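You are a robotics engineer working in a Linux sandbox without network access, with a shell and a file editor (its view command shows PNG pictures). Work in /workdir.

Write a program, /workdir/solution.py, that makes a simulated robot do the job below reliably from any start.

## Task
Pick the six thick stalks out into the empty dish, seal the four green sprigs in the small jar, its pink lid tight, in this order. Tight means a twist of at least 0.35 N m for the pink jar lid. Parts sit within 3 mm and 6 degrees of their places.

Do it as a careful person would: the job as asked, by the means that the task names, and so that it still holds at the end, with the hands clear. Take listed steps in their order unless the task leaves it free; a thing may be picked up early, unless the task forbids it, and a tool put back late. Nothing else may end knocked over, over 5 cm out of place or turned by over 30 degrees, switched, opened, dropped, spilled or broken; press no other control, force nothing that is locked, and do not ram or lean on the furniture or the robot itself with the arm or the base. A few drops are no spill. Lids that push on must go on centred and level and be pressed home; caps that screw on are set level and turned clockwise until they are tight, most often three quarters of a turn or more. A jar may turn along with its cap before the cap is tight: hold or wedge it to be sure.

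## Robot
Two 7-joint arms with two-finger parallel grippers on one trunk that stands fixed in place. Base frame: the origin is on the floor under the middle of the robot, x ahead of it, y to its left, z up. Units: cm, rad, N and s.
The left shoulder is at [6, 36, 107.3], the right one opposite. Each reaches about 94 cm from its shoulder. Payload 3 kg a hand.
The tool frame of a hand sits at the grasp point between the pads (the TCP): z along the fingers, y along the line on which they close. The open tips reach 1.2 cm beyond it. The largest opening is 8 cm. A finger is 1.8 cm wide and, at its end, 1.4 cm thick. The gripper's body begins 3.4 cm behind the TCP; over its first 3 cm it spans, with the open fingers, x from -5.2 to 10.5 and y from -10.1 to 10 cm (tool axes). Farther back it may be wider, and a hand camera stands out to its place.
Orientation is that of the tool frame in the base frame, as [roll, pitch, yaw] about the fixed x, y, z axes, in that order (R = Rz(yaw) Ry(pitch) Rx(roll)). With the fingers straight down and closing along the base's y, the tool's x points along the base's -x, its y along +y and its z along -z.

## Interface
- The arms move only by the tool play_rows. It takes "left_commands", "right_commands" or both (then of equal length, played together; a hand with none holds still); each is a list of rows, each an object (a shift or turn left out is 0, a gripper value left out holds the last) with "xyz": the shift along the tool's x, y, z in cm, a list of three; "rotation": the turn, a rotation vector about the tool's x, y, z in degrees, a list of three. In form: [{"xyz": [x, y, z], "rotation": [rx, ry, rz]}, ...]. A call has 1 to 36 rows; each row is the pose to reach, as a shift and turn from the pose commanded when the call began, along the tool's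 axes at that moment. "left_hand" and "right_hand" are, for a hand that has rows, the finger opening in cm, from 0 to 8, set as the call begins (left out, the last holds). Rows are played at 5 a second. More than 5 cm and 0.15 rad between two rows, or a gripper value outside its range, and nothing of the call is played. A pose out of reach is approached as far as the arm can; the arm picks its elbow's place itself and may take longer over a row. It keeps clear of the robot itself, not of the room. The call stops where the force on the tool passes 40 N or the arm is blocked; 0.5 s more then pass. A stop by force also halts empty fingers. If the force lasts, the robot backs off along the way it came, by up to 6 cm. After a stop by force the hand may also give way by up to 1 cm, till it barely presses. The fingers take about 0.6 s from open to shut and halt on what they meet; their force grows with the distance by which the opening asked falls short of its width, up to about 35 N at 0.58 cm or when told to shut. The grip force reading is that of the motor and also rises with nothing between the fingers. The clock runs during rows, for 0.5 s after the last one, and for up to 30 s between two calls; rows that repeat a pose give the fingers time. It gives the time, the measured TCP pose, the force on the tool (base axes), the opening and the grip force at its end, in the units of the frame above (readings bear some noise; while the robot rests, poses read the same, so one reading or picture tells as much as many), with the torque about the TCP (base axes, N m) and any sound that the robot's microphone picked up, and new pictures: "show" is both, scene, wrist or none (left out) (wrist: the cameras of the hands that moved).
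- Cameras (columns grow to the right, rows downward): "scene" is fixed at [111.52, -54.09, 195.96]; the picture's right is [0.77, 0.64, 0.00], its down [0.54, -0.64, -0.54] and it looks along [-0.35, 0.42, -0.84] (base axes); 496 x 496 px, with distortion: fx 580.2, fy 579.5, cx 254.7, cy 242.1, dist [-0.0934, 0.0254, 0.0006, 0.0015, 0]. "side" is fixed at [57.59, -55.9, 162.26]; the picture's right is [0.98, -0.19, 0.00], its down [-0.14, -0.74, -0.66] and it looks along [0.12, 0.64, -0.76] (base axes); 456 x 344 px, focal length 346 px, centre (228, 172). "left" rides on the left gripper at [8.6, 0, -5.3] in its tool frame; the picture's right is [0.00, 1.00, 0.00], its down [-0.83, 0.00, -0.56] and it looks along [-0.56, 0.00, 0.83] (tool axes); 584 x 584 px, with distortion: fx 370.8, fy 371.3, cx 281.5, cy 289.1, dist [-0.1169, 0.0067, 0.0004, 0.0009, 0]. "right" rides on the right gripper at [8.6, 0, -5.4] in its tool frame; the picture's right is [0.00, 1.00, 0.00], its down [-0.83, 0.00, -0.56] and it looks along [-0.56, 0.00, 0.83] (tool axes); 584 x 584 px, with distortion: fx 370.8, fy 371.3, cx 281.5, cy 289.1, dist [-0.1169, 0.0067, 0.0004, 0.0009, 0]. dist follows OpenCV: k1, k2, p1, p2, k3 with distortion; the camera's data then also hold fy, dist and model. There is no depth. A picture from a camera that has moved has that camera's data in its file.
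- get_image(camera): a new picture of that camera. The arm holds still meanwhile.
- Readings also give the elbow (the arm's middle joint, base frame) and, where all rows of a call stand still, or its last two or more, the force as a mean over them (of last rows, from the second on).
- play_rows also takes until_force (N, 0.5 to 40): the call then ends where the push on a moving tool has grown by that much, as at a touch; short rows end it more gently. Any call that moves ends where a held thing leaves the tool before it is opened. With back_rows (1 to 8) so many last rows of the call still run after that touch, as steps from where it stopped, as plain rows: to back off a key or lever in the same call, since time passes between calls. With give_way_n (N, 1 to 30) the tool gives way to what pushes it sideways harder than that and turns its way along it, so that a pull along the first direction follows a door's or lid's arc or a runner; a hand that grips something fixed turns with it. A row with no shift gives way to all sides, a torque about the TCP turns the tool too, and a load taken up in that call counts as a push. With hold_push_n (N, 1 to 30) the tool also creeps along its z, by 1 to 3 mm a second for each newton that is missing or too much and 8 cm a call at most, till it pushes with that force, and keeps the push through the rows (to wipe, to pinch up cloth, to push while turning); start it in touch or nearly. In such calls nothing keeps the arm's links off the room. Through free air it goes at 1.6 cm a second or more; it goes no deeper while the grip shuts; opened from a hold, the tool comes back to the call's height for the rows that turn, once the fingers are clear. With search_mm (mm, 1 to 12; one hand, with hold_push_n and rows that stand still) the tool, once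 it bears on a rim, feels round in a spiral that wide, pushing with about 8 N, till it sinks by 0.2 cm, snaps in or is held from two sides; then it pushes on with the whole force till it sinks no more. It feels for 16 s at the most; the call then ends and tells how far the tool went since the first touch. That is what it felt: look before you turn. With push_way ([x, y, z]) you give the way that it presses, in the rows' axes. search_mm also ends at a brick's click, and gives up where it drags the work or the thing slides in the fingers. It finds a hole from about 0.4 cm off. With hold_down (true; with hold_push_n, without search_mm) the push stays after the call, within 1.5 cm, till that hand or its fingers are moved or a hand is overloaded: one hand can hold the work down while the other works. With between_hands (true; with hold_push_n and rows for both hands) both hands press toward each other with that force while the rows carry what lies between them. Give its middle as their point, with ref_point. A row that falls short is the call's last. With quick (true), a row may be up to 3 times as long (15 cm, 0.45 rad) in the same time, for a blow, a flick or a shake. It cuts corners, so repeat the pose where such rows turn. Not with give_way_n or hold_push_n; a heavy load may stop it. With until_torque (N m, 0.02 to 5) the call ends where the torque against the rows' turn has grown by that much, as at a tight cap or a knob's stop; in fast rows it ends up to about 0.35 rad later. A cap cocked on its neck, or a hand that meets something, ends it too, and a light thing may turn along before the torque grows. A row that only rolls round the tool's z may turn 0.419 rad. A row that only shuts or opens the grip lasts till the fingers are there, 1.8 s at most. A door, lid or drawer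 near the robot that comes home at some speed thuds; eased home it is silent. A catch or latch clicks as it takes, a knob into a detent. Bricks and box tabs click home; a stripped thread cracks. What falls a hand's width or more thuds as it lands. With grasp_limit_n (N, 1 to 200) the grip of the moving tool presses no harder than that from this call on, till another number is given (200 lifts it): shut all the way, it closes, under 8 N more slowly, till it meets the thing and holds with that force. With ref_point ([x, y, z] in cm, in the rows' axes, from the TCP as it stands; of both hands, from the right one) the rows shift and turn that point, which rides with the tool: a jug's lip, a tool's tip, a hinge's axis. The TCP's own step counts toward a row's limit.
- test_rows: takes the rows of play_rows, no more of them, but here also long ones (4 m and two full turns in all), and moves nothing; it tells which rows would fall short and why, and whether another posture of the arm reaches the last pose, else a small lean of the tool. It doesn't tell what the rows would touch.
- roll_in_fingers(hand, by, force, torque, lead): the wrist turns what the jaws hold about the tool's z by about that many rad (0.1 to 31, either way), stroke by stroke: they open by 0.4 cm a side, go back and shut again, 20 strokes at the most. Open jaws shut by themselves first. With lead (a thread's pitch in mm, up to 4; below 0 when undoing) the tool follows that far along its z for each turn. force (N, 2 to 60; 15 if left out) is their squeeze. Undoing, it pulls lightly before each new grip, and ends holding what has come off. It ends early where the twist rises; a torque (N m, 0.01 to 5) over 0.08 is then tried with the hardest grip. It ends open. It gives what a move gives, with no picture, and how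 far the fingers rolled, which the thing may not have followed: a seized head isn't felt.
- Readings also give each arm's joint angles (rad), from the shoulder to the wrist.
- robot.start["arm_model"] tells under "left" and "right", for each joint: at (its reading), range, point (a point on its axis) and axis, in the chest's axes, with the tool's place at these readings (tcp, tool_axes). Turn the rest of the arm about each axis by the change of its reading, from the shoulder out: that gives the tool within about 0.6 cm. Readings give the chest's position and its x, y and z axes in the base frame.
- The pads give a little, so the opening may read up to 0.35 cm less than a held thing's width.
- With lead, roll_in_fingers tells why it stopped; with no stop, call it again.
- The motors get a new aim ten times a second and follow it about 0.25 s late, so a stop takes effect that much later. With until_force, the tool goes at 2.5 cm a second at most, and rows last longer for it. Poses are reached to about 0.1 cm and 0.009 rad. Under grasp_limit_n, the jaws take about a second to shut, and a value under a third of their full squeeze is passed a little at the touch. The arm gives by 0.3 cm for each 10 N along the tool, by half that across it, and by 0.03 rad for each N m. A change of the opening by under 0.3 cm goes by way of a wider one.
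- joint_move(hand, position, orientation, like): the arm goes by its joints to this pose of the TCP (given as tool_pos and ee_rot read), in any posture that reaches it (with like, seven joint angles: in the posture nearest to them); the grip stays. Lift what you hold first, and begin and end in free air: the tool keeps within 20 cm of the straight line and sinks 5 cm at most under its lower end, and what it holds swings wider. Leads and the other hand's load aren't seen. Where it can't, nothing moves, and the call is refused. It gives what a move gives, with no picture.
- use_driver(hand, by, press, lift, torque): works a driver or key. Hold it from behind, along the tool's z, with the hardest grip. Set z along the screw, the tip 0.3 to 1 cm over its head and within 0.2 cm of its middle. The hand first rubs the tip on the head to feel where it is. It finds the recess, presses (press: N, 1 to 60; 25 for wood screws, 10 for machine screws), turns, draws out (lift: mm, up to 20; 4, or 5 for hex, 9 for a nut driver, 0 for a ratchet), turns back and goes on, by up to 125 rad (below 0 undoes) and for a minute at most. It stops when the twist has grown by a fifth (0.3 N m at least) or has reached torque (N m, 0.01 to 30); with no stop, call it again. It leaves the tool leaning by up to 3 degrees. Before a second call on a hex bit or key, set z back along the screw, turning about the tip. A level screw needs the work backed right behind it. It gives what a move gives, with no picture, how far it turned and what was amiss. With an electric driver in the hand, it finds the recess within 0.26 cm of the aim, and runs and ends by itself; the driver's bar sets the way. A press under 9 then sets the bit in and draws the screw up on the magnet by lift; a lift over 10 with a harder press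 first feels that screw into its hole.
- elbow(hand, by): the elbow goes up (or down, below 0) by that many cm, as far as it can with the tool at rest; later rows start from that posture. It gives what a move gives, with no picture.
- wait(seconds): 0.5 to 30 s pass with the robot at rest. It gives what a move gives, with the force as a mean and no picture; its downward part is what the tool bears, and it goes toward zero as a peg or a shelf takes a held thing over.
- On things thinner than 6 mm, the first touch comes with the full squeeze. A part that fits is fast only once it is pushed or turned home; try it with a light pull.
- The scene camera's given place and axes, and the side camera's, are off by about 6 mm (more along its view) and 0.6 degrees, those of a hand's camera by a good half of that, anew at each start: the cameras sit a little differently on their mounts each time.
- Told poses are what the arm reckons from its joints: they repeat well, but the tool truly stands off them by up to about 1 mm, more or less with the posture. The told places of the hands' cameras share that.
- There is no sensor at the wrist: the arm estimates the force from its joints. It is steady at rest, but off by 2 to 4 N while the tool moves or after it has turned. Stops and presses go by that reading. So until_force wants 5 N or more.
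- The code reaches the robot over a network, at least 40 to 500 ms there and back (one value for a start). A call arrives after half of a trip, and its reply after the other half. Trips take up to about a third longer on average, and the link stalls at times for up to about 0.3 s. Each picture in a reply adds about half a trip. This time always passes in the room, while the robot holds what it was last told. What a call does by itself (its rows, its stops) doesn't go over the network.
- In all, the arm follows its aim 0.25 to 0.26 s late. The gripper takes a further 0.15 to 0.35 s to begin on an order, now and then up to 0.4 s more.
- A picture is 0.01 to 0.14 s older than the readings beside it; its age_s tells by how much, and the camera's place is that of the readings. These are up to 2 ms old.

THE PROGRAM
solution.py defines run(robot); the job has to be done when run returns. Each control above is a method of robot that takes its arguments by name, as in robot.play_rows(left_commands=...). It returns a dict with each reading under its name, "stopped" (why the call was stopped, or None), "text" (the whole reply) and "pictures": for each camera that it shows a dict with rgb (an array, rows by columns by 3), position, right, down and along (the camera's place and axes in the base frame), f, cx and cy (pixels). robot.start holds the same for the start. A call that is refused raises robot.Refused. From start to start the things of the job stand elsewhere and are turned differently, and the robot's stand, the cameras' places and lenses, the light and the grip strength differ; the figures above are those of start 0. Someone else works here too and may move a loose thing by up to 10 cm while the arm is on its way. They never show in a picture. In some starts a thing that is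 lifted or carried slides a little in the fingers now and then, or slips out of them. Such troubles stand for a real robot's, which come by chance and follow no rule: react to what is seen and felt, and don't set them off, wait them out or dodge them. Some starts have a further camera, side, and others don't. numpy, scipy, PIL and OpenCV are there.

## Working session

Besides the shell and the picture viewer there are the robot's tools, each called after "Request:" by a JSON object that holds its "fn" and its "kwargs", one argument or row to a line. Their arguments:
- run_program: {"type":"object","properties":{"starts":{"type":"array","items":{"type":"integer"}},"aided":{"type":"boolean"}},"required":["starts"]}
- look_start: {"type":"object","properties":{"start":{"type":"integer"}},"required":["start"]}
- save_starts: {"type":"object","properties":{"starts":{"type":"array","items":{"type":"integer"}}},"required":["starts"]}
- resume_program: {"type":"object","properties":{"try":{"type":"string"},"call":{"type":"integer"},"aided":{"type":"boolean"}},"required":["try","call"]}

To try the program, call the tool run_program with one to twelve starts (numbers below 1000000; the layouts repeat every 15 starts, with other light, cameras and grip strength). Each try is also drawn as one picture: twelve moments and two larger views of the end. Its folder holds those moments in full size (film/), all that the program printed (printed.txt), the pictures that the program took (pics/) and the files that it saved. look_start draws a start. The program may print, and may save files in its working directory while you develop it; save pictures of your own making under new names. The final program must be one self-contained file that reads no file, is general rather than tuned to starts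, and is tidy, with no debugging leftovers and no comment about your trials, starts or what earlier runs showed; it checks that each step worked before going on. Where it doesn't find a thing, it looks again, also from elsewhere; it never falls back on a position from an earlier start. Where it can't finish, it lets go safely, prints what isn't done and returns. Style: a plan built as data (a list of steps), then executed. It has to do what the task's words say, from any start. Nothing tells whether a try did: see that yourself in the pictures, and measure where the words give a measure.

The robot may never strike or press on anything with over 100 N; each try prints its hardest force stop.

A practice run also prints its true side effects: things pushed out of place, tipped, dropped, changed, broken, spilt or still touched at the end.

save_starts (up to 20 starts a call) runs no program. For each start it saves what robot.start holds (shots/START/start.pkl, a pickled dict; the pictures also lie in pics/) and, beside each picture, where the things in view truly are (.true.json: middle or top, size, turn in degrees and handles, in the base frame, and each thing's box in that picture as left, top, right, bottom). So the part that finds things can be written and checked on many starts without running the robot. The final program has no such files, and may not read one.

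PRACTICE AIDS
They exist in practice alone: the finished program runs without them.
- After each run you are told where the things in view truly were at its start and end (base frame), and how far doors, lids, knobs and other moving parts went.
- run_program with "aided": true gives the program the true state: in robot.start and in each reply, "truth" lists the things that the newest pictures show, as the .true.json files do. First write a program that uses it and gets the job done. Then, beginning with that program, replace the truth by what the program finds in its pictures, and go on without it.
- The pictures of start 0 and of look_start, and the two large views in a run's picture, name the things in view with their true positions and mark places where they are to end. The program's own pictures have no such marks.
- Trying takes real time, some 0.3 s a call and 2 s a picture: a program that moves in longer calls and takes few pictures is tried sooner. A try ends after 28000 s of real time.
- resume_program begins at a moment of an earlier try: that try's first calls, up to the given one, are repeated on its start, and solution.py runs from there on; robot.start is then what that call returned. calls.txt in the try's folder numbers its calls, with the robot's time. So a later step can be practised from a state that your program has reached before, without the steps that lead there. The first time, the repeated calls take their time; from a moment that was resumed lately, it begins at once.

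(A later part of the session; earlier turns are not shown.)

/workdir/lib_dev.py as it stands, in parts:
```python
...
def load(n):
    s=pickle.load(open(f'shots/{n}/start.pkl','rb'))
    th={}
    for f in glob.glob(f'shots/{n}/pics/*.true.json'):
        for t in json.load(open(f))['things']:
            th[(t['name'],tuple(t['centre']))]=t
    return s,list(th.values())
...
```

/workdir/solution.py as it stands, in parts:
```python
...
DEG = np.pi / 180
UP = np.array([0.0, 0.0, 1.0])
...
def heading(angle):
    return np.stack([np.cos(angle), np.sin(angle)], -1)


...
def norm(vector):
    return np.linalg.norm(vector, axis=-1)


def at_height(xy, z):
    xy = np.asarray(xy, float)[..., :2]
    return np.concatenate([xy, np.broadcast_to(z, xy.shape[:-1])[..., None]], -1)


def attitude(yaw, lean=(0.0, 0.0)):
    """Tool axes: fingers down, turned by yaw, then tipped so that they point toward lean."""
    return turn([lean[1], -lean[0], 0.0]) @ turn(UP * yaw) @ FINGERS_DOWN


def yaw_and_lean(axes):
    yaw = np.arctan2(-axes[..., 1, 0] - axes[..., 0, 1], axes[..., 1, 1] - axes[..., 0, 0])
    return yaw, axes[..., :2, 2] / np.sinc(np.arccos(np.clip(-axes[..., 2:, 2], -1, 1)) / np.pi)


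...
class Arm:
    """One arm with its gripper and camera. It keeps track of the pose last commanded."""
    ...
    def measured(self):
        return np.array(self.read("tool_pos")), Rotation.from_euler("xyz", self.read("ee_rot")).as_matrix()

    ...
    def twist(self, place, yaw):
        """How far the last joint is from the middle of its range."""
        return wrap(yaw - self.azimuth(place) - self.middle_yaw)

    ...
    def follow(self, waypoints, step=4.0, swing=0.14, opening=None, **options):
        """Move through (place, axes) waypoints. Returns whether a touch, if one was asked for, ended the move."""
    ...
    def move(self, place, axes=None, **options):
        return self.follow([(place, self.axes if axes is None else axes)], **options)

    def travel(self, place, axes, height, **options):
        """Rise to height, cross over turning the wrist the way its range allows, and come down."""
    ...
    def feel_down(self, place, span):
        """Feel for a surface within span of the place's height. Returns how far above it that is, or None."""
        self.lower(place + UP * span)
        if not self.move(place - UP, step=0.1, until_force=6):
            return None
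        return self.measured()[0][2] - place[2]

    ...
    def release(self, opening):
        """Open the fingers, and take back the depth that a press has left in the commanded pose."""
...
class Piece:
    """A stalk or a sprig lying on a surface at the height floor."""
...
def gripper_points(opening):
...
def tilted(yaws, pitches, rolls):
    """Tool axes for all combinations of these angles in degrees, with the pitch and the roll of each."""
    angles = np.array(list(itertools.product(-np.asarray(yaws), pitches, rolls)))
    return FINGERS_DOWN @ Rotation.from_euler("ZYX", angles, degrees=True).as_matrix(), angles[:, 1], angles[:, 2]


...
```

```bash
cd /workdir && cat > exp.py <<'E'

np.set_printoptions(precision=2,suppress=True)
def say(*a): pass
def note_reply(a): pass
CONF=[(12,15,0),(12,15,2.5),(12,15,-2.5),(18,15,5),(18,15,-5),(24,15,5),(24,15,-5),(12,30,0),(18,30,0),(12,45,0),(0,30,0),(6,30,0),(12,0,2.5),(24,0,5),(0,0,7)]
MODES=[(.07,0),(.07,.33),(-.05,0),(-.05,.33)]
def run(robot):
    arm=Arm(robot,"left"); home=np.array([67.,46.]); rng=np.random.default_rng(); res=[]
    def find(c):
        arm.travel(at_height(c,88),attitude(arm.yaw),84,opening=3)
        for _ in range(3):
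            ts=[t for t in robot.get_image(camera="left")["truth"] if t["name"]=="thick stalk" and norm(c-t["centre"][:2])<14]
            if ts: break
            arm.move(arm.place+4*UP)
        t=min(ts,key=lambda t:norm(c-t["centre"][:2])); assert t["centre"][2]<78,"lodged"
        return Piece("stalk",np.array(t["centre"][:2]),t["yaw"]*DEG,76.,1,7)
    pad = np.array(list(itertools.product(np.linspace(-0.9, 0.9, 19), [0], np.linspace(-0.6, 1.2, 19))))
    def take(p,pitch,skew,roll,dz,ask):
        angle=abs(skew)*DEG; opening=1.55/np.cos(angle)+1.9*np.tan(angle)
        axes=min(tilted(p.yaw/DEG+skew+np.array([0,180]),[pitch],[roll])[0],key=lambda a:abs(arm.twist(p.centre,yaw_and_lean(a)[0])))
        pads=pad@axes.T; b=abs(pads[:,2]-pads[:,2].min()-.22)<.12
        spot=p.centre+rng.uniform(-2.4,2.4)*heading(p.yaw)+rng.uniform(-.15,.15)*heading(p.yaw+np.pi/2)
        place=at_height(spot-pads[b,:2].mean(0),76-(gripper_points(opening)@axes[2]).min())
        arm.travel(place+2*UP,axes,83,opening=opening); lv=arm.feel_down(place,.5)
        arm.move(at_height(arm.place,place[2]+lv+dz)); z0=arm.measured()[0][2]
        try: arm.follow([(arm.place,axes)]*8,opening=ask,grasp_limit_n=10)
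        except Failed as e: return "F" if "limit" in str(e) else "T",0
        w=arm.width; up=arm.measured()[0][2]-z0; s=arm.place
        if w<.45: return "x",up
        try:
            arm.move(s+4*UP,step=1); e=s+at_height(home-p.centre,.3); arm.travel(e,axes,82,step=2)
        except Failed: return "d",up
        w=arm.width; arm.release(1.6)
        return ("." if w>.45 else "d"),up
    p=find(np.array([66.3,41.2])); import pickle
    try:
      for c in CONF:
        for m in MODES:
            sg=rng.choice([-1,1]); r=take(p,c[0],sg*c[1],sg*c[2],*m); res.append((c,m,*r)); p=find(home if r[0]=="." else p.centre)
    finally: pickle.dump(res,open("res.pkl","wb"))
E
cat > t19.py <<'E'
import pickle,glob,sys,collections
R=collections.defaultdict(lambda:collections.defaultdict(str))
for f in sorted(glob.glob('runs/%s*/res.pkl'%sys.argv[1])):
    for c,m,r,up in pickle.load(open(f,'rb')): R[c][m]+=r if r!='.' or up<.1 else '^'
for i,(c,d) in enumerate(R.items()):
    if not i: print(*d)
    print('%-16s'%(c,),*d.values())
E
cat src/[a-f]*.py exp.py > solution.py
```

```text
(no output)
```

Request:
{"fn": "run_program", "kwargs": {
  "starts": [37,52,67,97],
  "aided": true
}}

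```text
start 37: the program crashed; ended at 400 s after 246 calls; force stops 1, the hardest at 40 N; side effects: none; picture: runs/028_start37/film.png
truly, at the start (base frame, cm): empty steel dish middle [69.0, -26.7, 77.5], turned -91.0 degrees; thick stalk middle [63.4, -2.7, 76.6], turned -98.0 degrees; thick stalk middle [75.7, -14.8, 76.3], turned -161.0 degrees; thick stalk middle [81.9, 16.9, 76.3], turned 149.0 degrees; thick stalk middle [82.8, 1.1, 76.3], turned -72.0 degrees; thick stalk middle [66.3, 41.2, 76.3], turned -61.0 degrees; thick stalk middle [60.3, 3.0, 76.6], turned 97.0 degrees; sample jar middle [74.6, 29.7, 80.4], turned 154.0 degrees; green sprig middle [59.0, 31.0, 76.9], turned -115.0 degrees; green sprig middle [55.0, 9.3, 76.9], turned -100.0 degrees; green sprig middle [58.3, 23.7, 76.9], turned 14.0 degrees; green sprig middle [70.2, 6.7, 77.2], turned -16.0 degrees; pink jar lid middle [66.3, 27.6, 76.8], turned -83.0 degrees; picking tray middle [67.5, 6.0, 78.2], turned 0.0 degrees; batch card middle [88.5, -25.0, 76.1], turned -87.0 degrees; teapot lid middle [81.0, -58.3, 101.4], turned -80.0 degrees
truly, at the end (base frame, cm): 
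truly, parts that move: scale tare button slides from 0 (shut) to 2 (open) mm: -0 at the start, -0 to -0 on the way, -0 at the end; scale power button slides from 0 (shut) to 2 (open) mm: -0 at the start, -0 to -0 on the way, -0 at the end
Traceback (most recent call last):
  File "solution.py", line 1060, in run
    sg=rng.choice([-1,1]); r=take(p,c[0],sg*c[1],sg*c[2],*m); res.append((c,m,*r)); p=find(home if r[0]=="." else p.centre)
                                                                                      ~~~~^^^^^^^^^^^^^^^^^^^^^^^^^^^^^^^^^
  File "solution.py", line 1036, in find
    t=min(ts,key=lambda t:norm(c-t["centre"][:2])); assert t["centre"][2]<78,"lodged"
ValueError: min() iterable argument is empty

start 52: the program ran to its end; ended at 921 s after 568 calls; force stops 4, the hardest at 40 N; side effects: none; picture: runs/028_start52/film.png
truly, at the start (base frame, cm): empty steel dish middle [69.0, -26.7, 77.5], turned -91.0 degrees; thick stalk middle [63.4, -2.7, 76.6], turned -98.0 degrees; thick stalk middle [75.7, -14.8, 76.3], turned -161.0 degrees; thick stalk middle [81.9, 16.9, 76.3], turned 149.0 degrees; thick stalk middle [82.8, 1.1, 76.3], turned -72.0 degrees; thick stalk middle [66.3, 41.2, 76.3], turned -61.0 degrees; thick stalk middle [60.3, 3.0, 76.6], turned 97.0 degrees; sample jar middle [74.6, 29.7, 80.4], turned 154.0 degrees; green sprig middle [59.0, 31.0, 76.9], turned -115.0 degrees; green sprig middle [55.0, 9.3, 76.9], turned -100.0 degrees; green sprig middle [58.3, 23.7, 76.9], turned 14.0 degrees; green sprig middle [70.2, 6.7, 77.2], turned -16.0 degrees; pink jar lid middle [66.3, 27.6, 76.8], turned -83.0 degrees; picking tray middle [67.5, 6.0, 78.2], turned 0.0 degrees; batch card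 middle [88.5, -25.0, 76.1], turned -87.0 degrees; small screw lid middle [86.0, 26.0, 76.7], turned -90.0 degrees
truly, at the end (base frame, cm): empty steel dish middle [69.0, -26.7, 77.5], turned -91.0 degrees; thick stalk middle [63.4, -2.7, 76.6], turned -98.0 degrees; thick stalk middle [75.7, -14.8, 76.3], turned -161.0 degrees; thick stalk middle [81.9, 16.9, 76.3], turned 149.0 degrees; thick stalk middle [82.8, 1.1, 76.3], turned -72.0 degrees; thick stalk middle [66.9, 46.1, 76.3], turned 90.0 degrees; thick stalk middle [60.3, 3.0, 76.6], turned 97.0 degrees; sample jar middle [74.6, 29.7, 80.4], turned 154.0 degrees; green sprig middle [59.0, 31.0, 76.9], turned -115.0 degrees; green sprig middle [55.0, 9.3, 76.9], turned -100.0 degrees; green sprig middle [70.2, 6.7, 77.2], turned -16.0 degrees; pink jar lid middle [66.3, 27.6, 76.8], turned -83.0 degrees; small screw lid middle [86.0, 26.0, 76.7], turned -90.0 degrees; scale tare button middle [102.1, 43.5, 77.7], slid to -0.0 (shut 0.0, open 0.2); picking tray middle [67.5, 6.0, 78.2], turned 0.0 degrees; open packing jar middle [92.5, 18.5, 81.2], turned -75.0 degrees
truly, parts that move: scale tare button slides from 0 (shut) to 2 (open) mm: -0 at the start, -0 to -0 on the way, -0 at the end; scale power button slides from 0 (shut) to 2 (open) mm: -0 at the start, -0 to -0 on the way, -0 at the end

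start 67: the program crashed; ended at 950 s after 560 calls; force stops 2, the hardest at 40 N; side effects: none; picture: runs/028_start67/film.png
truly, at the start (base frame, cm): empty steel dish middle [69.0, -26.7, 77.5], turned -91.0 degrees; thick stalk middle [63.4, -2.7, 76.6], turned -98.0 degrees; thick stalk middle [75.7, -14.8, 76.3], turned -161.0 degrees; thick stalk middle [81.9, 16.9, 76.3], turned 149.0 degrees; thick stalk middle [82.8, 1.1, 76.3], turned -72.0 degrees; thick stalk middle [66.3, 41.2, 76.3], turned -61.0 degrees; thick stalk middle [60.3, 3.0, 76.6], turned 97.0 degrees; sample jar middle [74.6, 29.7, 80.4], turned 154.0 degrees; green sprig middle [59.0, 31.0, 76.9], turned -115.0 degrees; green sprig middle [55.0, 9.3, 76.9], turned -100.0 degrees; green sprig middle [58.3, 23.7, 76.9], turned 14.0 degrees; green sprig middle [70.2, 6.7, 77.2], turned -16.0 degrees; pink jar lid middle [66.3, 27.6, 76.8], turned -83.0 degrees; picking tray middle [67.5, 6.0, 78.2], turned 0.0 degrees; small screw lid middle [86.0, 26.0, 76.7], turned -90.0 degrees; open packing jar middle [92.5, 18.5, 81.2], turned -75.0 degrees
truly, at the end (base frame, cm): 
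truly, parts that move: scale tare button slides from 0 (shut) to 2 (open) mm: -0 at the start, -0 to -0 on the way, -0 at the end; scale power button slides from 0 (shut) to 2 (open) mm: -0 at the start, -0 to -0 on the way, -0 at the end
Traceback (most recent call last):
  File "solution.py", line 1060, in run
    sg=rng.choice([-1,1]); r=take(p,c[0],sg*c[1],sg*c[2],*m); res.append((c,m,*r)); p=find(home if r[0]=="." else p.centre)
                                                                                      ~~~~^^^^^^^^^^^^^^^^^^^^^^^^^^^^^^^^^
  File "solution.py", line 1036, in find
    t=min(ts,key=lambda t:norm(c-t["centre"][:2])); assert t["centre"][2]<78,"lodged"
ValueError: min() iterable argument is empty

start 97: the program crashed; ended at 135 s after 87 calls; force stops 0; side effects: none; picture: runs/028_start97/film.png
truly, at the start (base frame, cm): empty steel dish middle [69.0, -26.7, 77.5], turned -91.0 degrees; thick stalk middle [63.4, -2.7, 76.6], turned -98.0 degrees; thick stalk middle [75.7, -14.8, 76.3], turned -161.0 degrees; thick stalk middle [81.9, 16.9, 76.3], turned 149.0 degrees; thick stalk middle [82.8, 1.1, 76.3], turned -72.0 degrees; thick stalk middle [66.3, 41.2, 76.3], turned -61.0 degrees; thick stalk middle [60.3, 3.0, 76.6], turned 97.0 degrees; sample jar middle [74.6, 29.7, 80.4], turned 154.0 degrees; green sprig middle [59.0, 31.0, 76.9], turned -115.0 degrees; green sprig middle [55.0, 9.3, 76.9], turned -100.0 degrees; green sprig middle [58.3, 23.7, 76.9], turned 14.0 degrees; green sprig middle [70.2, 6.7, 77.2], turned -16.0 degrees; pink jar lid middle [66.3, 27.6, 76.8], turned -83.0 degrees; picking tray middle [67.5, 6.0, 78.2], turned 0.0 degrees; small screw lid middle [86.0, 26.0, 76.7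], turned -90.0 degrees; open packing jar middle [92.5, 18.5, 81.2], turned -75.0 degrees
truly, at the end (base frame, cm): 
truly, parts that move: scale tare button slides from 0 (shut) to 2 (open) mm: -0 at the start, -0 to -0 on the way, -0 at the end
Traceback (most recent call last):
  File "solution.py", line 1060, in run
    sg=rng.choice([-1,1]); r=take(p,c[0],sg*c[1],sg*c[2],*m); res.append((c,m,*r)); p=find(home if r[0]=="." else p.centre)
                                                                                      ~~~~^^^^^^^^^^^^^^^^^^^^^^^^^^^^^^^^^
  File "solution.py", line 1036, in find
    t=min(ts,key=lambda t:norm(c-t["centre"][:2])); assert t["centre"][2]<78,"lodged"
ValueError: min() iterable argument is empty
```

```bash
cd /workdir; python t19.py 028
```

```text
(0.07, 0) (0.07, 0.33) (-0.05, 0) (-0.05, 0.33)
(12, 15, 0)      x... .^^^ .... ....
(12, 15, 2.5)    ...^ .^^. .... ....
(12, 15, -2.5)   ^.^ ^.^ ... ...
(18, 15, 5)      .xx ..x ..x Fx.
(18, 15, -5)     x.x .xx T.F ...
(24, 15, 5)      xxx xF^ ... ...
(24, 15, -5)     ..^ x^^ .. ..
(12, 30, 0)      ^. x^ F. ..
(18, 30, 0)      x^ T. .. d.
(12, 45, 0)      d. dd d. d.
(0, 30, 0)       .. .. .. F.
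(6, 30, 0)       .. .. .. ..
(12, 0, 2.5)     ^. .. .. ..
(24, 0, 5)       .F .. .. ..
(0, 0, 7)        .. xx . .
```

```bash
cd /workdir && cat build.sh && wc -l src/*.py dbg.py && cat src/h_job.py
```

```text
#!/bin/sh
# ./build.sh        -> debug build;  ./build.sh final -> clean build
cd /workdir
if [ "$1" = final ]; then cat src/*.py | grep -v '#DBG$' > solution.py; else cat src/*.py dbg.py > solution.py; fi
python -m py_compile solution.py && wc -l solution.py
   85 src/a_head.py
  211 src/b_view.py
  190 src/c_arm.py
  146 src/d_find.py
  179 src/e_small.py
  210 src/f_grasp.py
  233 src/g_look.py
  524 src/h_job.py
   49 dbg.py
 1827 total


# ---------------------------------------------------------------- the job

class Job(Scout):
    """The steps of the job."""

    def __init__(self, robot):
        super().__init__(robot)
        self.slid = {"tray": np.zeros(2), "dish": np.zeros(2)}
        self.jar_home = self.lid_level = self.lid_seat = None
        self.laid, self.misses = [], []

    def let_go(self):
        """Put whatever is held back where it was taken, and raise the hands."""
        for arm in self.out:
            if arm.holding:
                place, axes = arm.taken_at
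                with suppress(Failed):
                    if norm(arm.place - place) > 0.5:
                        arm.travel(place + 12 * UP, axes, place[2] + 12, step=2.5)
                        arm.feel_down(place, 1.5)
                arm.release(arm.width + 0.8)
            arm.move(at_height(arm.place, max(arm.place[2], self.ceiling)), step=2)

    # ---- making room

    def slide(self, name, shift):
        """Slide the tray or the dish along one of its axes, with the open fingers against the inside of its rim."""
        pan, way = getattr(self.bench, name), shift / norm(shift)
        rim = pan.centre + way * (abs(pan.axes @ way) @ pan.size[:2] / 2 - PAN_FLANGE)
        start = at_height(rim - 2.15 * way, pan.top + 0.55)
        end = start + at_height(1.15 * way + shift, 0)
        axes, pitch, _ = tilted(bearing(way) / DEG + np.array([0, 180]), range(-24, 25, 6), [0])
        ends = end - 1.2 * (axes[..., 2] + UP)
        cost = abs(pitch) / 10 + Obstacles(self.bench, end, pan).cost(ends, axes, 5)
        pose = min((best_pose([arm], ends, axes, 5, cost + arm.strain(ends + start - end, axes)) for arm in self.arms),
                   key=lambda pose: pose.cost + 0.3 * (pose.arm not in self.out))
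        say("slide", name, shift, pose.cost) #DBG
        if pose.cost == np.inf:
            raise Failed(f"the {name} cannot be slid")
        self.go(pose.arm, pose.place + start - end, pose.axes, opening=pose.opening)
        pose.arm.lower(pose.place + start - end)
        pose.arm.follow([(pose.place, pose.axes), (pose.place - at_height(0.6 * way, 0), pose.axes)], step=0.3)
        self.place_pan(name, replace(pan, centre=pan.centre + shift))
        self.slid[name] = self.slid[name] + shift

    def slide_back(self, piece=None):
        """Undo the slides of the dish and the tray, but for those that give this piece room."""
        for name in ("dish", "tray"):
            pan = getattr(self.bench, name)
            for way in pan.ways:
                length = self.slid[name] @ way
                if length < 0.8 or piece and max(pan.outside(piece.centre) + 0.5, -1) < pan.outside(piece.centre - way) < 16:
                    continue
                self.locate_pan(name, self.nearest(pan.centre))
                self.slide(name, -length * way)

    def free_slides(self, name, way):
        """The shifts, the least first, by which a pan can go this way without meeting anything or straying far."""
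        pan, shifts = getattr(self.bench, name), []
        rim, normals = pan.outline()
        for length in (1.2, 2.2, 3.2, 4.4):
            ahead = rim[normals @ way > 0.3] + (length + 0.3) * way
            if self.bench.tops(ahead, pan).max() > pan.table + 2.6 or self.slid[name] @ way + length > 4.5:
                break
            shifts.append(length * way)
        return shifts

    def slides_away(self, name, piece):
        """The shifts, none among them, that take a pan away from a piece beside it."""
        pan = getattr(self.bench, name)
        if piece.floor > pan.table or pan.outside(piece.centre) > pan.size[2] * 2.4:
            return [np.zeros(2)]
        return [np.zeros(2)] + self.free_slides(name, max(pan.ways, key=lambda way: pan.outside(piece.centre - way)))

    def in_the_way(self, name, shift):
        """The pieces on the table that a pan would push along if it were slid so."""
        pan = getattr(self.bench, name)
        return [piece for piece in self.bench.pieces if piece.floor == pan.table and piece.score > 0.5 and shift.any()
                and pan.outside(piece.spine[:, :2] - shift).min() < piece.width / 2 - PAN_WALL]

    def uncover(self):
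        """Draw the pans toward the robot, so that what lies under their far flanges comes into sight."""
        self.slide_back()
        for name in self.slid:
            pan = getattr(self.bench, name)
            self.locate_pan(name, self.nearest(pan.centre))
            shifts = self.free_slides(name, min(pan.ways, key=lambda way: way @ self.bench.tray.axes[0]))[:3]
            if shifts:
                self.slide(name, shifts[-1])

    def drag(self, piece, shift):
        """Draw a piece along the floor, under the shut fingertips or ahead of the parted ones."""
        pose, stroke = plan_drag(self.bench, piece, shift, self.arms)
        self.go(pose.arm, pose.place, pose.axes, opening=pose.opening)
        level = pose.arm.feel_down(pose.place, 0.8) or 0.0
        say("drag", shift, pose.opening, pose.cost, level) #DBG
        start = pose.place + UP * (min(level, 0.3) + (0.08 if pose.opening else -0.13))
        pose.arm.follow([(place, pose.axes) for place in (start, start + stroke, start + stroke + UP)], step=0.25)
        piece.centre = piece.centre + shift

    def make_room(self, piece, cost, handicap):
        """Slide a pan, set the jar aside or drag the piece if that gives a better grasp. Returns whether it did."""
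        def bother(remedy):
            tray, dish, jar, drag = remedy
            return (1.5 * jar + 0.6 * drag.any() + sum(0.5 * s.any() + 0.1 * norm(s) for s in (tray, dish, drag))
                    + 0.6 * len(self.in_the_way("tray", tray) + self.in_the_way("dish", dish)))

        bench, best = self.bench, None
        drags = [length * heading(bench.tray.yaw + k * np.pi / 4) for length in (2.5, 5) for k in range(8)]
        outward = piece.centre - bench.tray.centre
        drags = [np.zeros(2)] + [drag for drag in drags if norm(outward + drag) < norm(outward) + 1.2]
        for remedy in sorted(itertools.product(self.slides_away("tray", piece), self.slides_away("dish", piece),
                                               {False, norm(piece.centre - bench.jar) < 14}, drags), key=bother)[1:140]:
            tray, dish, jar, drag = remedy
            total = bother(remedy)
            changed = replace(bench, tray=replace(bench.tray, centre=bench.tray.centre + tray),
                              dish=replace(bench.dish, centre=bench.dish.centre + dish), jar=None if jar else bench.jar)
            if total < cost and drag.any():
                total += 0.5 * plan_drag(changed, piece, drag, self.arms)[0].cost
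            if total < cost:
                total += plan_grasp(changed, replace(piece, centre=piece.centre + drag), self.arms, handicap).cost
            if total < cost:
                cost, best = total, remedy
        if best is None:
            return False
        tray, dish, jar, drag = best
        say("remedy", *best, cost) #DBG
        if jar:
            self.set_jar_aside(piece.centre)
        for name, shift in (("tray", tray), ("dish", dish)):
            for other in self.in_the_way(name, shift):
                self.put_down(other, self.pick(other, bench.tray.centre))
            if shift.any():
                self.slide(name, shift)
        if not (jar or tray.any() or dish.any()):
            self.drag(piece, drag)
        return True

    def spot_for_jar(self, merit):
        """The free place beside the tray that has the most merit, a function of its room and its position."""
        bench, arm = self.bench, self.nearest(self.bench.jar)
        grid = Grid(bench.tray.centre, (20, 54), 0.3, bench.tray.yaw)
        room = ndimage.distance_transform_edt(bench.tops(grid.xy, bench.jar) == 0) * grid.cell
        beyond = (grid.xy - grid.centre) @ grid.axes[0]
        free = (room > 4.0) & (beyond > -7) & (arm.slack(at_height(grid.xy, bench.table + 6), FINGERS_DOWN) > 1.5)
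        if not free.any():
            raise Failed("there is no free place for the jar")
        return grid.xy[free][merit(room[free], grid.xy[free]).argmax()]

    def set_jar_aside(self, avoid):
        """Carry the open jar, upright, to a roomy place well away from avoid."""
        bench, arm = self.bench, self.nearest(self.bench.jar)
        height = bench.table + JAR_HEIGHT - 2.4
        self.locate_jar(arm)
        spot = self.spot_for_jar(lambda room, xy: np.minimum(room, 9) + np.minimum(norm(xy - avoid), 14)
                                 - 0.25 * norm(xy - bench.jar))
        if self.jar_home is None:
            self.jar_home = bench.jar
        say("move jar", bench.jar, spot) #DBG
        self.take_round(plan_upright(bench, at_height(bench.jar, height), 8, [arm], bench.jar), JAR_RADIUS, 20)
        self.stand_jar(arm, spot, height)

    def take_round(self, pose, radius, force):
        """Grip the jar or the lid from above."""
        if pose.cost == np.inf:
            raise Failed("there is no room for the hand")
        self.go(pose.arm, pose.place, pose.axes, opening=pose.opening)
        pose.arm.lower(pose.place)
        if abs(pose.arm.grip(force) - 2 * radius) > 0.5:
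            raise Failed("the fingers did not close on the jar or its lid")

    def leave_round(self, arm):
        """Let go of the standing jar or its lid. A dip wipes it off a pad, till the lid is seen clear of both."""
        grid, aside = Grid((0, 0), (2, 4.2), 0.05), 0.0
        arm.release(8)
        for _ in range(4):
            place = arm.place + aside * arm.axes[:, 1]
            arm.follow([(goal, arm.axes) for goal in (arm.place - 0.6 * UP, place - 0.6 * UP, place)], step=0.2)
            pink = arm.picture().in_hand("pink", grid, 0) > 0.4
            aside = grid.xy[pink, 1].mean() if pink.mean() > 0.3 else 0.0
            say("aside", aside, pink.mean()) #DBG
            if abs(aside) < 0.6:
                break
        arm.move(at_height(arm.place, self.ceiling), step=1)

    def stand_jar(self, arm, spot, height):
        """Stand the held jar on the table, carrying it just high enough; height is that of the tool once it stands."""
        bench = self.bench
        pose = plan_upright(bench, at_height(spot, height), 8, [arm], bench.jar)
        way = np.linspace(arm.place[:2], spot, 40)[:, None] + 4 * heading(np.arange(12) * np.pi / 6)
        above = height + max(bench.tops(way, bench.jar).max() - bench.table, 1) + 1.2
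        arm.travel(at_height(spot, above), pose.axes, above, step=2.5)
        if arm.feel_down(at_height(spot, height), 1.0) is None:
            raise Failed("the jar did not meet the table")
        self.leave_round(arm)
        bench.jar = spot

    # ---- stalks and sprigs

    def missed(self, piece):
        return sum(piece.distance(xy) < 0.6 for xy in self.misses)

    def pick(self, piece, goal):
        """Take a piece, by choice with the arm that reaches the goal. Returns the grasp."""
        def handicap(arm):
            return 0.8 * ramp(norm(goal - arm.shoulder[:2]), 78, 92)

        self.bench.pieces.remove(piece)
        for bearable in (1.7 - 1.2 * self.missed(piece), 2.6, 3.6, np.inf):
            piece, views = self.inspect(piece)
            self.bench.pieces = [other for other in self.bench.pieces if not piece.matches(other)]
            grasp = plan_grasp(self.bench, piece, self.arms, handicap)
            say("  plan", grasp.dbg) #DBG
            if grasp.cost <= bearable or not self.make_room(piece, grasp.cost + max(1.7 - bearable, 0), handicap):
                break
        if grasp.cost == np.inf:
            raise Failed(f"there is no room for the hand at a {piece.kind}")
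        arm = grasp.arm
        self.go(arm, grasp.place, grasp.axes, opening=grasp.opening)
        arm.lower(grasp.place + UP * (4 + piece.width))
        across = heading(piece.yaw + np.pi / 2) * (piece.kind == "stalk")
        shift = (self.sight_piece(piece, views + [arm.picture()] * 6).centre - piece.centre) @ across
        level = arm.feel_down(grasp.place + at_height(np.clip(shift, -0.25, 0.25) * across, 0), piece.width + 0.6)
        say("  touch", level) #DBG
        arm.move(at_height(arm.place, grasp.place[2] + (level or 0) + 0.07))
        width = arm.grip(10)
        say("  width", width) #DBG
        if not (0.4 < width < 0.75 or 6 < width < 7.6 if piece.kind == "stalk" else 1.5 < width < 3.4):
            raise Failed(f"the fingers did not close on a {piece.kind} alone")
        arm.move(arm.place + UP * 5, step=1)
        return grasp

    def lay(self, grasp, pan, crowding):
        """Put the held piece down in a pan. Returns the points along it, or None if the arm does not reach."""
        pose = plan_laying(self.bench, pan, grasp, crowding)
        say("  lay", pose.place, np.round(pose.axes[2, :2] / DEG), pose.cost) #DBG
        if pose.cost == np.inf:
            return None
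        self.go(pose.arm, pose.place, pose.axes)
        pose.arm.lower(pose.place)
        pose.arm.release(pose.opening)
        pose.arm.move(pose.place + 4 * UP, step=1)
        return pose.place + grasp.load @ pose.axes.T

    def put_down(self, piece, grasp):
        """Put the held piece down on a bare part of the tray that both arms reach."""
        bench, arm = self.bench, grasp.arm
        views = self.locate_pan("tray", arm, self.look_round(arm, at_height(bench.tray.centre, bench.table), 27, 2))
        grid = Grid(bench.tray.centre, 17, 0.2)
        leaves = blur(fuse((view.sample(points, view.tint("tan") + view.tint("green"))[0], weight)
                           for view, points, weight in sightings(views, bench.pans, grid, 0.4))[0], 5)

        def crowding(load):
            slack = np.min([each.slack(load[:, 3], FINGERS_DOWN) for each in self.arms], 0)
            return (4 * leaves[grid.cells(load)].mean(1) + 0.3 * np.maximum(2 - slack, 0)
                    + ramp(bench.tray.outside(load[:, 3]), -7, -5))

        load = self.lay(grasp, bench.tray, crowding)
        if load is None:
            raise Failed("the tray is out of reach")
        bench.pieces.append(replace(piece, centre=load[3, :2], yaw=bearing(load[6] - load[0]), score=1.0,
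                                    floor=bench.table + PAN_FLOOR, put_down=piece.put_down + 1))

    def into_dish(self, grasp):
        """Lay a held stalk across the dish, apart from the others. Returns whether the arm reaches that far."""
        def crowding(load):
            askew = np.sin(bearing(load[:, 6] - load[:, 0]) - self.bench.dish.yaw)
            slot = wrap((load[:, 3, :2] - self.bench.dish.centre) @ self.bench.dish.axes[1], 2.2)
            return (0.8 * abs(askew) + 0.2 * abs(slot)
                    + sum(3 * ramp(stalk.distance(load).min(1), 1.8, 0.6) for stalk in self.laid))

        self.locate_pan("dish", grasp.arm)
        return self.lay(grasp, self.bench.dish, crowding) is not None

    def into_jar(self, grasp):
        """Let a held sprig go in the jar's mouth. Returns whether the arm reaches that far."""
        bench, arm = self.bench, grasp.arm
        axes, pitch, _ = tilted(range(0, 360, 15), range(-24, 25, 6), [0])
        lowest = (gripper_points(arm.width + 1) @ axes[:, 2].T).min(0)
        places = at_height(bench.jar - (axes @ grasp.load[3])[:, :2], bench.table + JAR_HEIGHT + 0.35 - lowest)
        swing = abs(arm.twist(places, yaw_and_lean(axes)[0]) - arm.twist(arm.place, arm.yaw))
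        pose = best_pose([arm], places, axes, arm.width + 1, abs(pitch) / 10 + 0.1 * swing)
        if pose.cost > 4:
            return False
        offset = pose.place - at_height(bench.jar, 0)
        self.locate_jar(arm)
        self.go(arm, at_height(bench.jar, 0) + offset, pose.axes)
        arm.lower(at_height(bench.jar, 0) + offset)
        arm.release(pose.opening)
        return True

    def count_in_dish(self, brought, closely):
        """How many of the stalks that were brought to the dish lie in it."""
        self.laid = self.stalks_in_dish(self.locate_pan("dish", self.out[0]))
        if closely or len(self.laid) != brought:
            middle = at_height(self.bench.dish.centre, self.bench.table)
            self.laid = self.stalks_in_dish(self.look_round(self.nearest(middle), middle, 23))
        return min(len(self.laid), brought)

    def beside_jar(self, closely):
        """How many of the sprigs that were brought to the jar have missed it."""
        moved = self.locate_jar(self.nearest(self.bench.jar)) > 0.7
        return max(self.search("sprig", self.bench.jar), 0) if closely or moved else 0

    def bring(self, piece, vessel):
        """Take one piece toward its vessel. Returns whether it may have got there."""
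        grasp = None
        try:
            self.slide_back(piece)
            grasp = self.pick(piece, vessel)
            among_leaves = piece.floor > self.bench.table and grasp.arm.width < 4 and piece.put_down < 2
            deliver = self.into_dish if piece.kind == "stalk" else self.into_jar
            if not (among_leaves and self.carries_leaves(grasp.arm)) and deliver(grasp):
                return True
            self.put_down(piece, grasp)
            return False
        except Failed as why:
            say("SETBACK", why) #DBG
            dropped = grasp is not None and not grasp.arm.holding
            spot = grasp.arm.place[:2] if dropped else piece.centre
            self.misses.append(piece.centre)
            self.let_go()
            found = self.search(piece.kind, spot)
            return dropped and found < 1 and norm(spot - vessel) < (18 if piece.kind == "stalk" else 7)

    def gather(self, kind, count):
        """Bring so many stalks into the dish, or so many sprigs into the jar."""
        def promise(piece):
            behind_tray = (piece.centre - bench.tray.centre) @ bench.tray.axes[0] > TRAY_SIZE[0] / 2
            return piece.score * 0.6 ** (self.missed(piece) + behind_tray)

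        bench, unchecked, known_misses = self.bench, False, len(self.misses)
        brought = done = surveys = 0
        for _ in range(4 * count + 8):
            with suppress(Failed):
                if unchecked:
                    last = done + 1 == count
                    done = self.count_in_dish(brought, last) if kind == "stalk" else done + 1 - self.beside_jar(last)
                    unchecked = False
                if done >= count:
                    return
                piece = max((piece for piece in bench.pieces if piece.kind == kind), key=promise, default=None)
                if piece and (promise(piece) > 0.17 or len(self.misses) <= known_misses + surveys):
                    say("PIECE", done, describe(piece)) #DBG
                    unchecked = self.bring(piece, bench.dish.centre if kind == "stalk" else bench.jar)
                    brought += unchecked
                elif surveys < 4:
                    known_misses, surveys = len(self.misses), surveys + 1
                    if surveys % 2 == 0:
                        self.uncover()
                    self.survey()
        raise Failed(f"only {done} of the {count} {kind}s are in place")

    # ---- the lid

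    def feel_lid(self, arm):
        """Feel with the shut fingers how high over the table the lid on the jar sits."""
        place = at_height(self.bench.jar, self.bench.table + LID_SEATED + LID_HEIGHT + 1.2)
        self.go(arm, place, attitude(arm.yaw_for(place, arm.twist(place, arm.yaw))))
        arm.release(0)
        level = arm.feel_down(place, 1.8)
        arm.move(at_height(place, self.ceiling), step=2)
        say("lid height", level) #DBG
        if level is None:
            raise Failed("the lid is not on the jar")
        return LID_SEATED + level

    def take_lid(self, arm):
        bench = self.bench
        if bench.lid is None:
            self.survey()
        if bench.lid is None:
            raise Failed("the lid is not in sight")
        self.locate_jar(arm, 3)
        near, bench.lid = bench.lid, None
        bench.lid = self.locate_lid(arm, near, LID_HEIGHT)
        place = at_height(bench.lid, floor_at(bench.pans, bench.lid) + LID_GRIP)
        if plan_upright(bench, place, 7, [arm], bench.lid).cost > 1.5 and norm(bench.lid - bench.jar) < 14:
            self.set_jar_aside(bench.lid)
            self.locate_jar(arm, 3)
        self.take_round(plan_upright(bench, place, 7, [arm], bench.lid), LID_RADIUS, 200)

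    def lower_lid(self, arm):
        """Lower the held lid onto the jar's neck, feeling round if it lands on the rim, and let it settle."""
        bench = self.bench
        place = at_height(bench.jar, bench.table + LID_RESTING + LID_GRIP)
        self.go(arm, place, attitude(arm.yaw_for(place, arm.twist(place, arm.yaw))), step=2.5)
        found, score = find_mouth([arm.picture()], Grid(place, 5, 0.04), bench.table + JAR_HEIGHT, JAR_MOUTH)
        say("jar under lid", found - bench.jar, score) #DBG
        if norm(found - bench.jar) > 0.5:
            self.locate_jar(arm, 3)
            place[:2] = bench.jar
            self.go(arm, place, attitude(arm.yaw_for(place, 0)))
        for offset in [np.zeros(2), *(0.2 * heading(np.arange(5) * 4 * np.pi / 5))]:
            level = arm.feel_down(place + at_height(offset, 0), 1.5)
            say("lid on", level) #DBG
            if level is None:
                break
            if level < 0.45:
                self.leave_round(arm)
                return
            arm.move(at_height(arm.place, place[2] + 1.6), step=0.5)
        raise Failed("the lid did not go onto the neck")

    def set_lid(self):
        """Set the lid level on the jar's neck, unless it lies there already."""
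        bench, arm = self.bench, self.nearest(self.bench.jar)
        top = LID_RESTING + LID_HEIGHT
        views = self.look_round(arm, at_height(bench.jar, bench.table + top), 16, 2)
        if find_lid(views, bench.pans, Grid(bench.jar, 4.5, 0.15), top) is None:
            self.take_lid(arm)
            self.lower_lid(arm)
        self.lid_level, origin = self.feel_lid(arm), arm.taken_at
        if self.lid_level > LID_RESTING + 0.4:
            self.grip_lid(arm, 0)
            arm.taken_at = origin
            raise Failed("the lid does not sit level on the neck")
        bench.lid, self.lid_seat = None, self.lid_level - LID_RESTING + LID_SEATED

    def grip_lid(self, arm, twist):
        """Find the jar by its lid, and grip the lid with the wrist wound up by twist."""
        bench = self.bench
        bench.jar = self.locate_lid(arm, bench.jar, self.lid_level + LID_HEIGHT)
        place = at_height(bench.jar, bench.table + self.lid_level + LID_GRIP)
        self.take_round(Grasp(arm, place, attitude(arm.yaw_for(place, twist)), 7.6, 0), LID_RADIUS, 200)

    def screw(self, arm, angle, **options):
        arm.follow([(arm.place - UP * LID_LEAD * part / (2 * np.pi), turn(-UP * part) @ arm.axes)
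                    for part in np.linspace(0, angle, int(angle) + 2)[1:]], **options)

    def run_lid_down(self):
        """Turn the lid down till it is near its seat, pressing on it so that the table holds the jar."""
        arm = self.nearest(self.bench.jar)
        self.grip_lid(arm, np.pi)
        self.screw(arm, 270 * DEG, hold_push_n=22)
        self.leave_round(arm)
        self.lid_level = self.feel_lid(arm)
        if self.lid_level > self.lid_seat + 0.15:
            raise Failed("the lid is not yet near its seat")

    def meeting(self, helper):
        """The helper's pose, level and as near to the jar's place as it reaches, for holding the lifted jar."""
        between = np.mean([arm.shoulder[:2] for arm in self.arms], 0) + (56, 0)
        for xy in np.linspace(self.bench.jar, between, 30):
            way = heading(helper.azimuth(xy) - helper.outward * 55 * DEG)
            place, axes = at_height(xy, self.bench.table + 17), attitude(bearing(way), way * np.pi / 2)
            if helper.slack(place, axes) > 9:
                break
        return place, axes

    def tighten(self, twist):
        """Lift the jar by its lid, hold it with the other hand, turn the lid up to twist (N m) and stand it down."""
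        bench, arm = self.bench, self.nearest(self.bench.jar)
        helper, = (other for other in self.arms if other is not arm)
        self.grip_lid(arm, 100 * DEG)
        height, felt = arm.place[2], 0.0
        place, axes = self.meeting(helper)
        top, waiting = place + 5 * UP, place - 14 * axes[:, 2]
        behind = place - 26 * axes[:, 2] + 4 * UP, attitude(bearing(axes[:, 2]))
        self.use(arm, helper)
        helper.travel(*behind, self.ceiling, opening=8)
        try:
            helper.move(waiting, axes)
            arm.travel(top, attitude(arm.yaw_for(top, 100 * DEG)), height + 6, step=2.5)
            helper.move(place, axes, step=2)
            say("helper", helper.measured()[0] - place, helper.read("joint angles")) #DBG
            if abs(helper.grip(200) - 2 * JAR_RADIUS) > 0.5:
                raise Failed("the jar did not come along with its lid")
            rest, turned = helper.read("moment")[2], 0.0
            while felt < twist and turned < 220 * DEG:
                angle = (6 if felt < 0.15 else 3) * DEG
                self.screw(arm, angle)
                felt, turned = abs(arm.reply[f"{helper.side}_moment"][2] - rest), turned + angle
                say("twist", turned / DEG, felt, arm.reply[f"{helper.side}_ft_force"], arm.read("moment")) #DBG
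        finally:
            helper.release(8)
            helper.move(waiting, axes, step=2)
        home = bench.jar if self.jar_home is None else self.jar_home
        arm.move(at_height(top, height + 6), step=2.5)
        self.stand_jar(arm, self.spot_for_jar(lambda room, xy: -norm(xy - home)), height)
        helper.move(*behind)
        if felt < twist:
            raise Failed("the lid did not come tight")

    def check_jar(self):
        """See that the closed jar stands, and feel that its lid is down on its seat."""
        arm = self.nearest(self.bench.jar)
        self.bench.jar = self.locate_lid(arm, self.bench.jar, LID_SEATED + LID_HEIGHT)
        if self.feel_lid(arm) > self.lid_seat + 0.2:
            raise Failed("the lid is not on its seat")


# The steps: (what is done, by which method, with which arguments, in how many attempts at the most).
PLAN = [
    ("find the tray", Job.find_tray, {}, 2),
    ("find the things on the bench", Job.survey, {}, 3),
    ("pick the six stalks into the dish", Job.gather, {"kind": "stalk", "count": 6}, 1),
    ("put the four sprigs into the jar", Job.gather, {"kind": "sprig", "count": 4}, 1),
    ("slide the tray and the dish back", Job.slide_back, {}, 3),
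    ("set the lid on the jar", Job.set_lid, {}, 4),
    ("run the lid down its thread", Job.run_lid_down, {}, 3),
    ("tighten the lid", Job.tighten, {"twist": 0.6}, 3),
    ("check the closed jar", Job.check_jar, {}, 2),
    ("take the hands away", Job.use, {}, 2),
]


def run(robot):
    job = Job(robot)
    for number, (name, step, arguments, attempts) in enumerate(PLAN):
        for _ in range(attempts):
            try:
                step(job, **arguments)
                break
            except Failed as why:
                print(f"Could not {name}: {why}.")
                with suppress(Failed):
                    job.let_go()
        else:
            print(f"Not done: {'; '.join(name for name, *_ in PLAN[number:])}.")
            return
    print("Done.")
```

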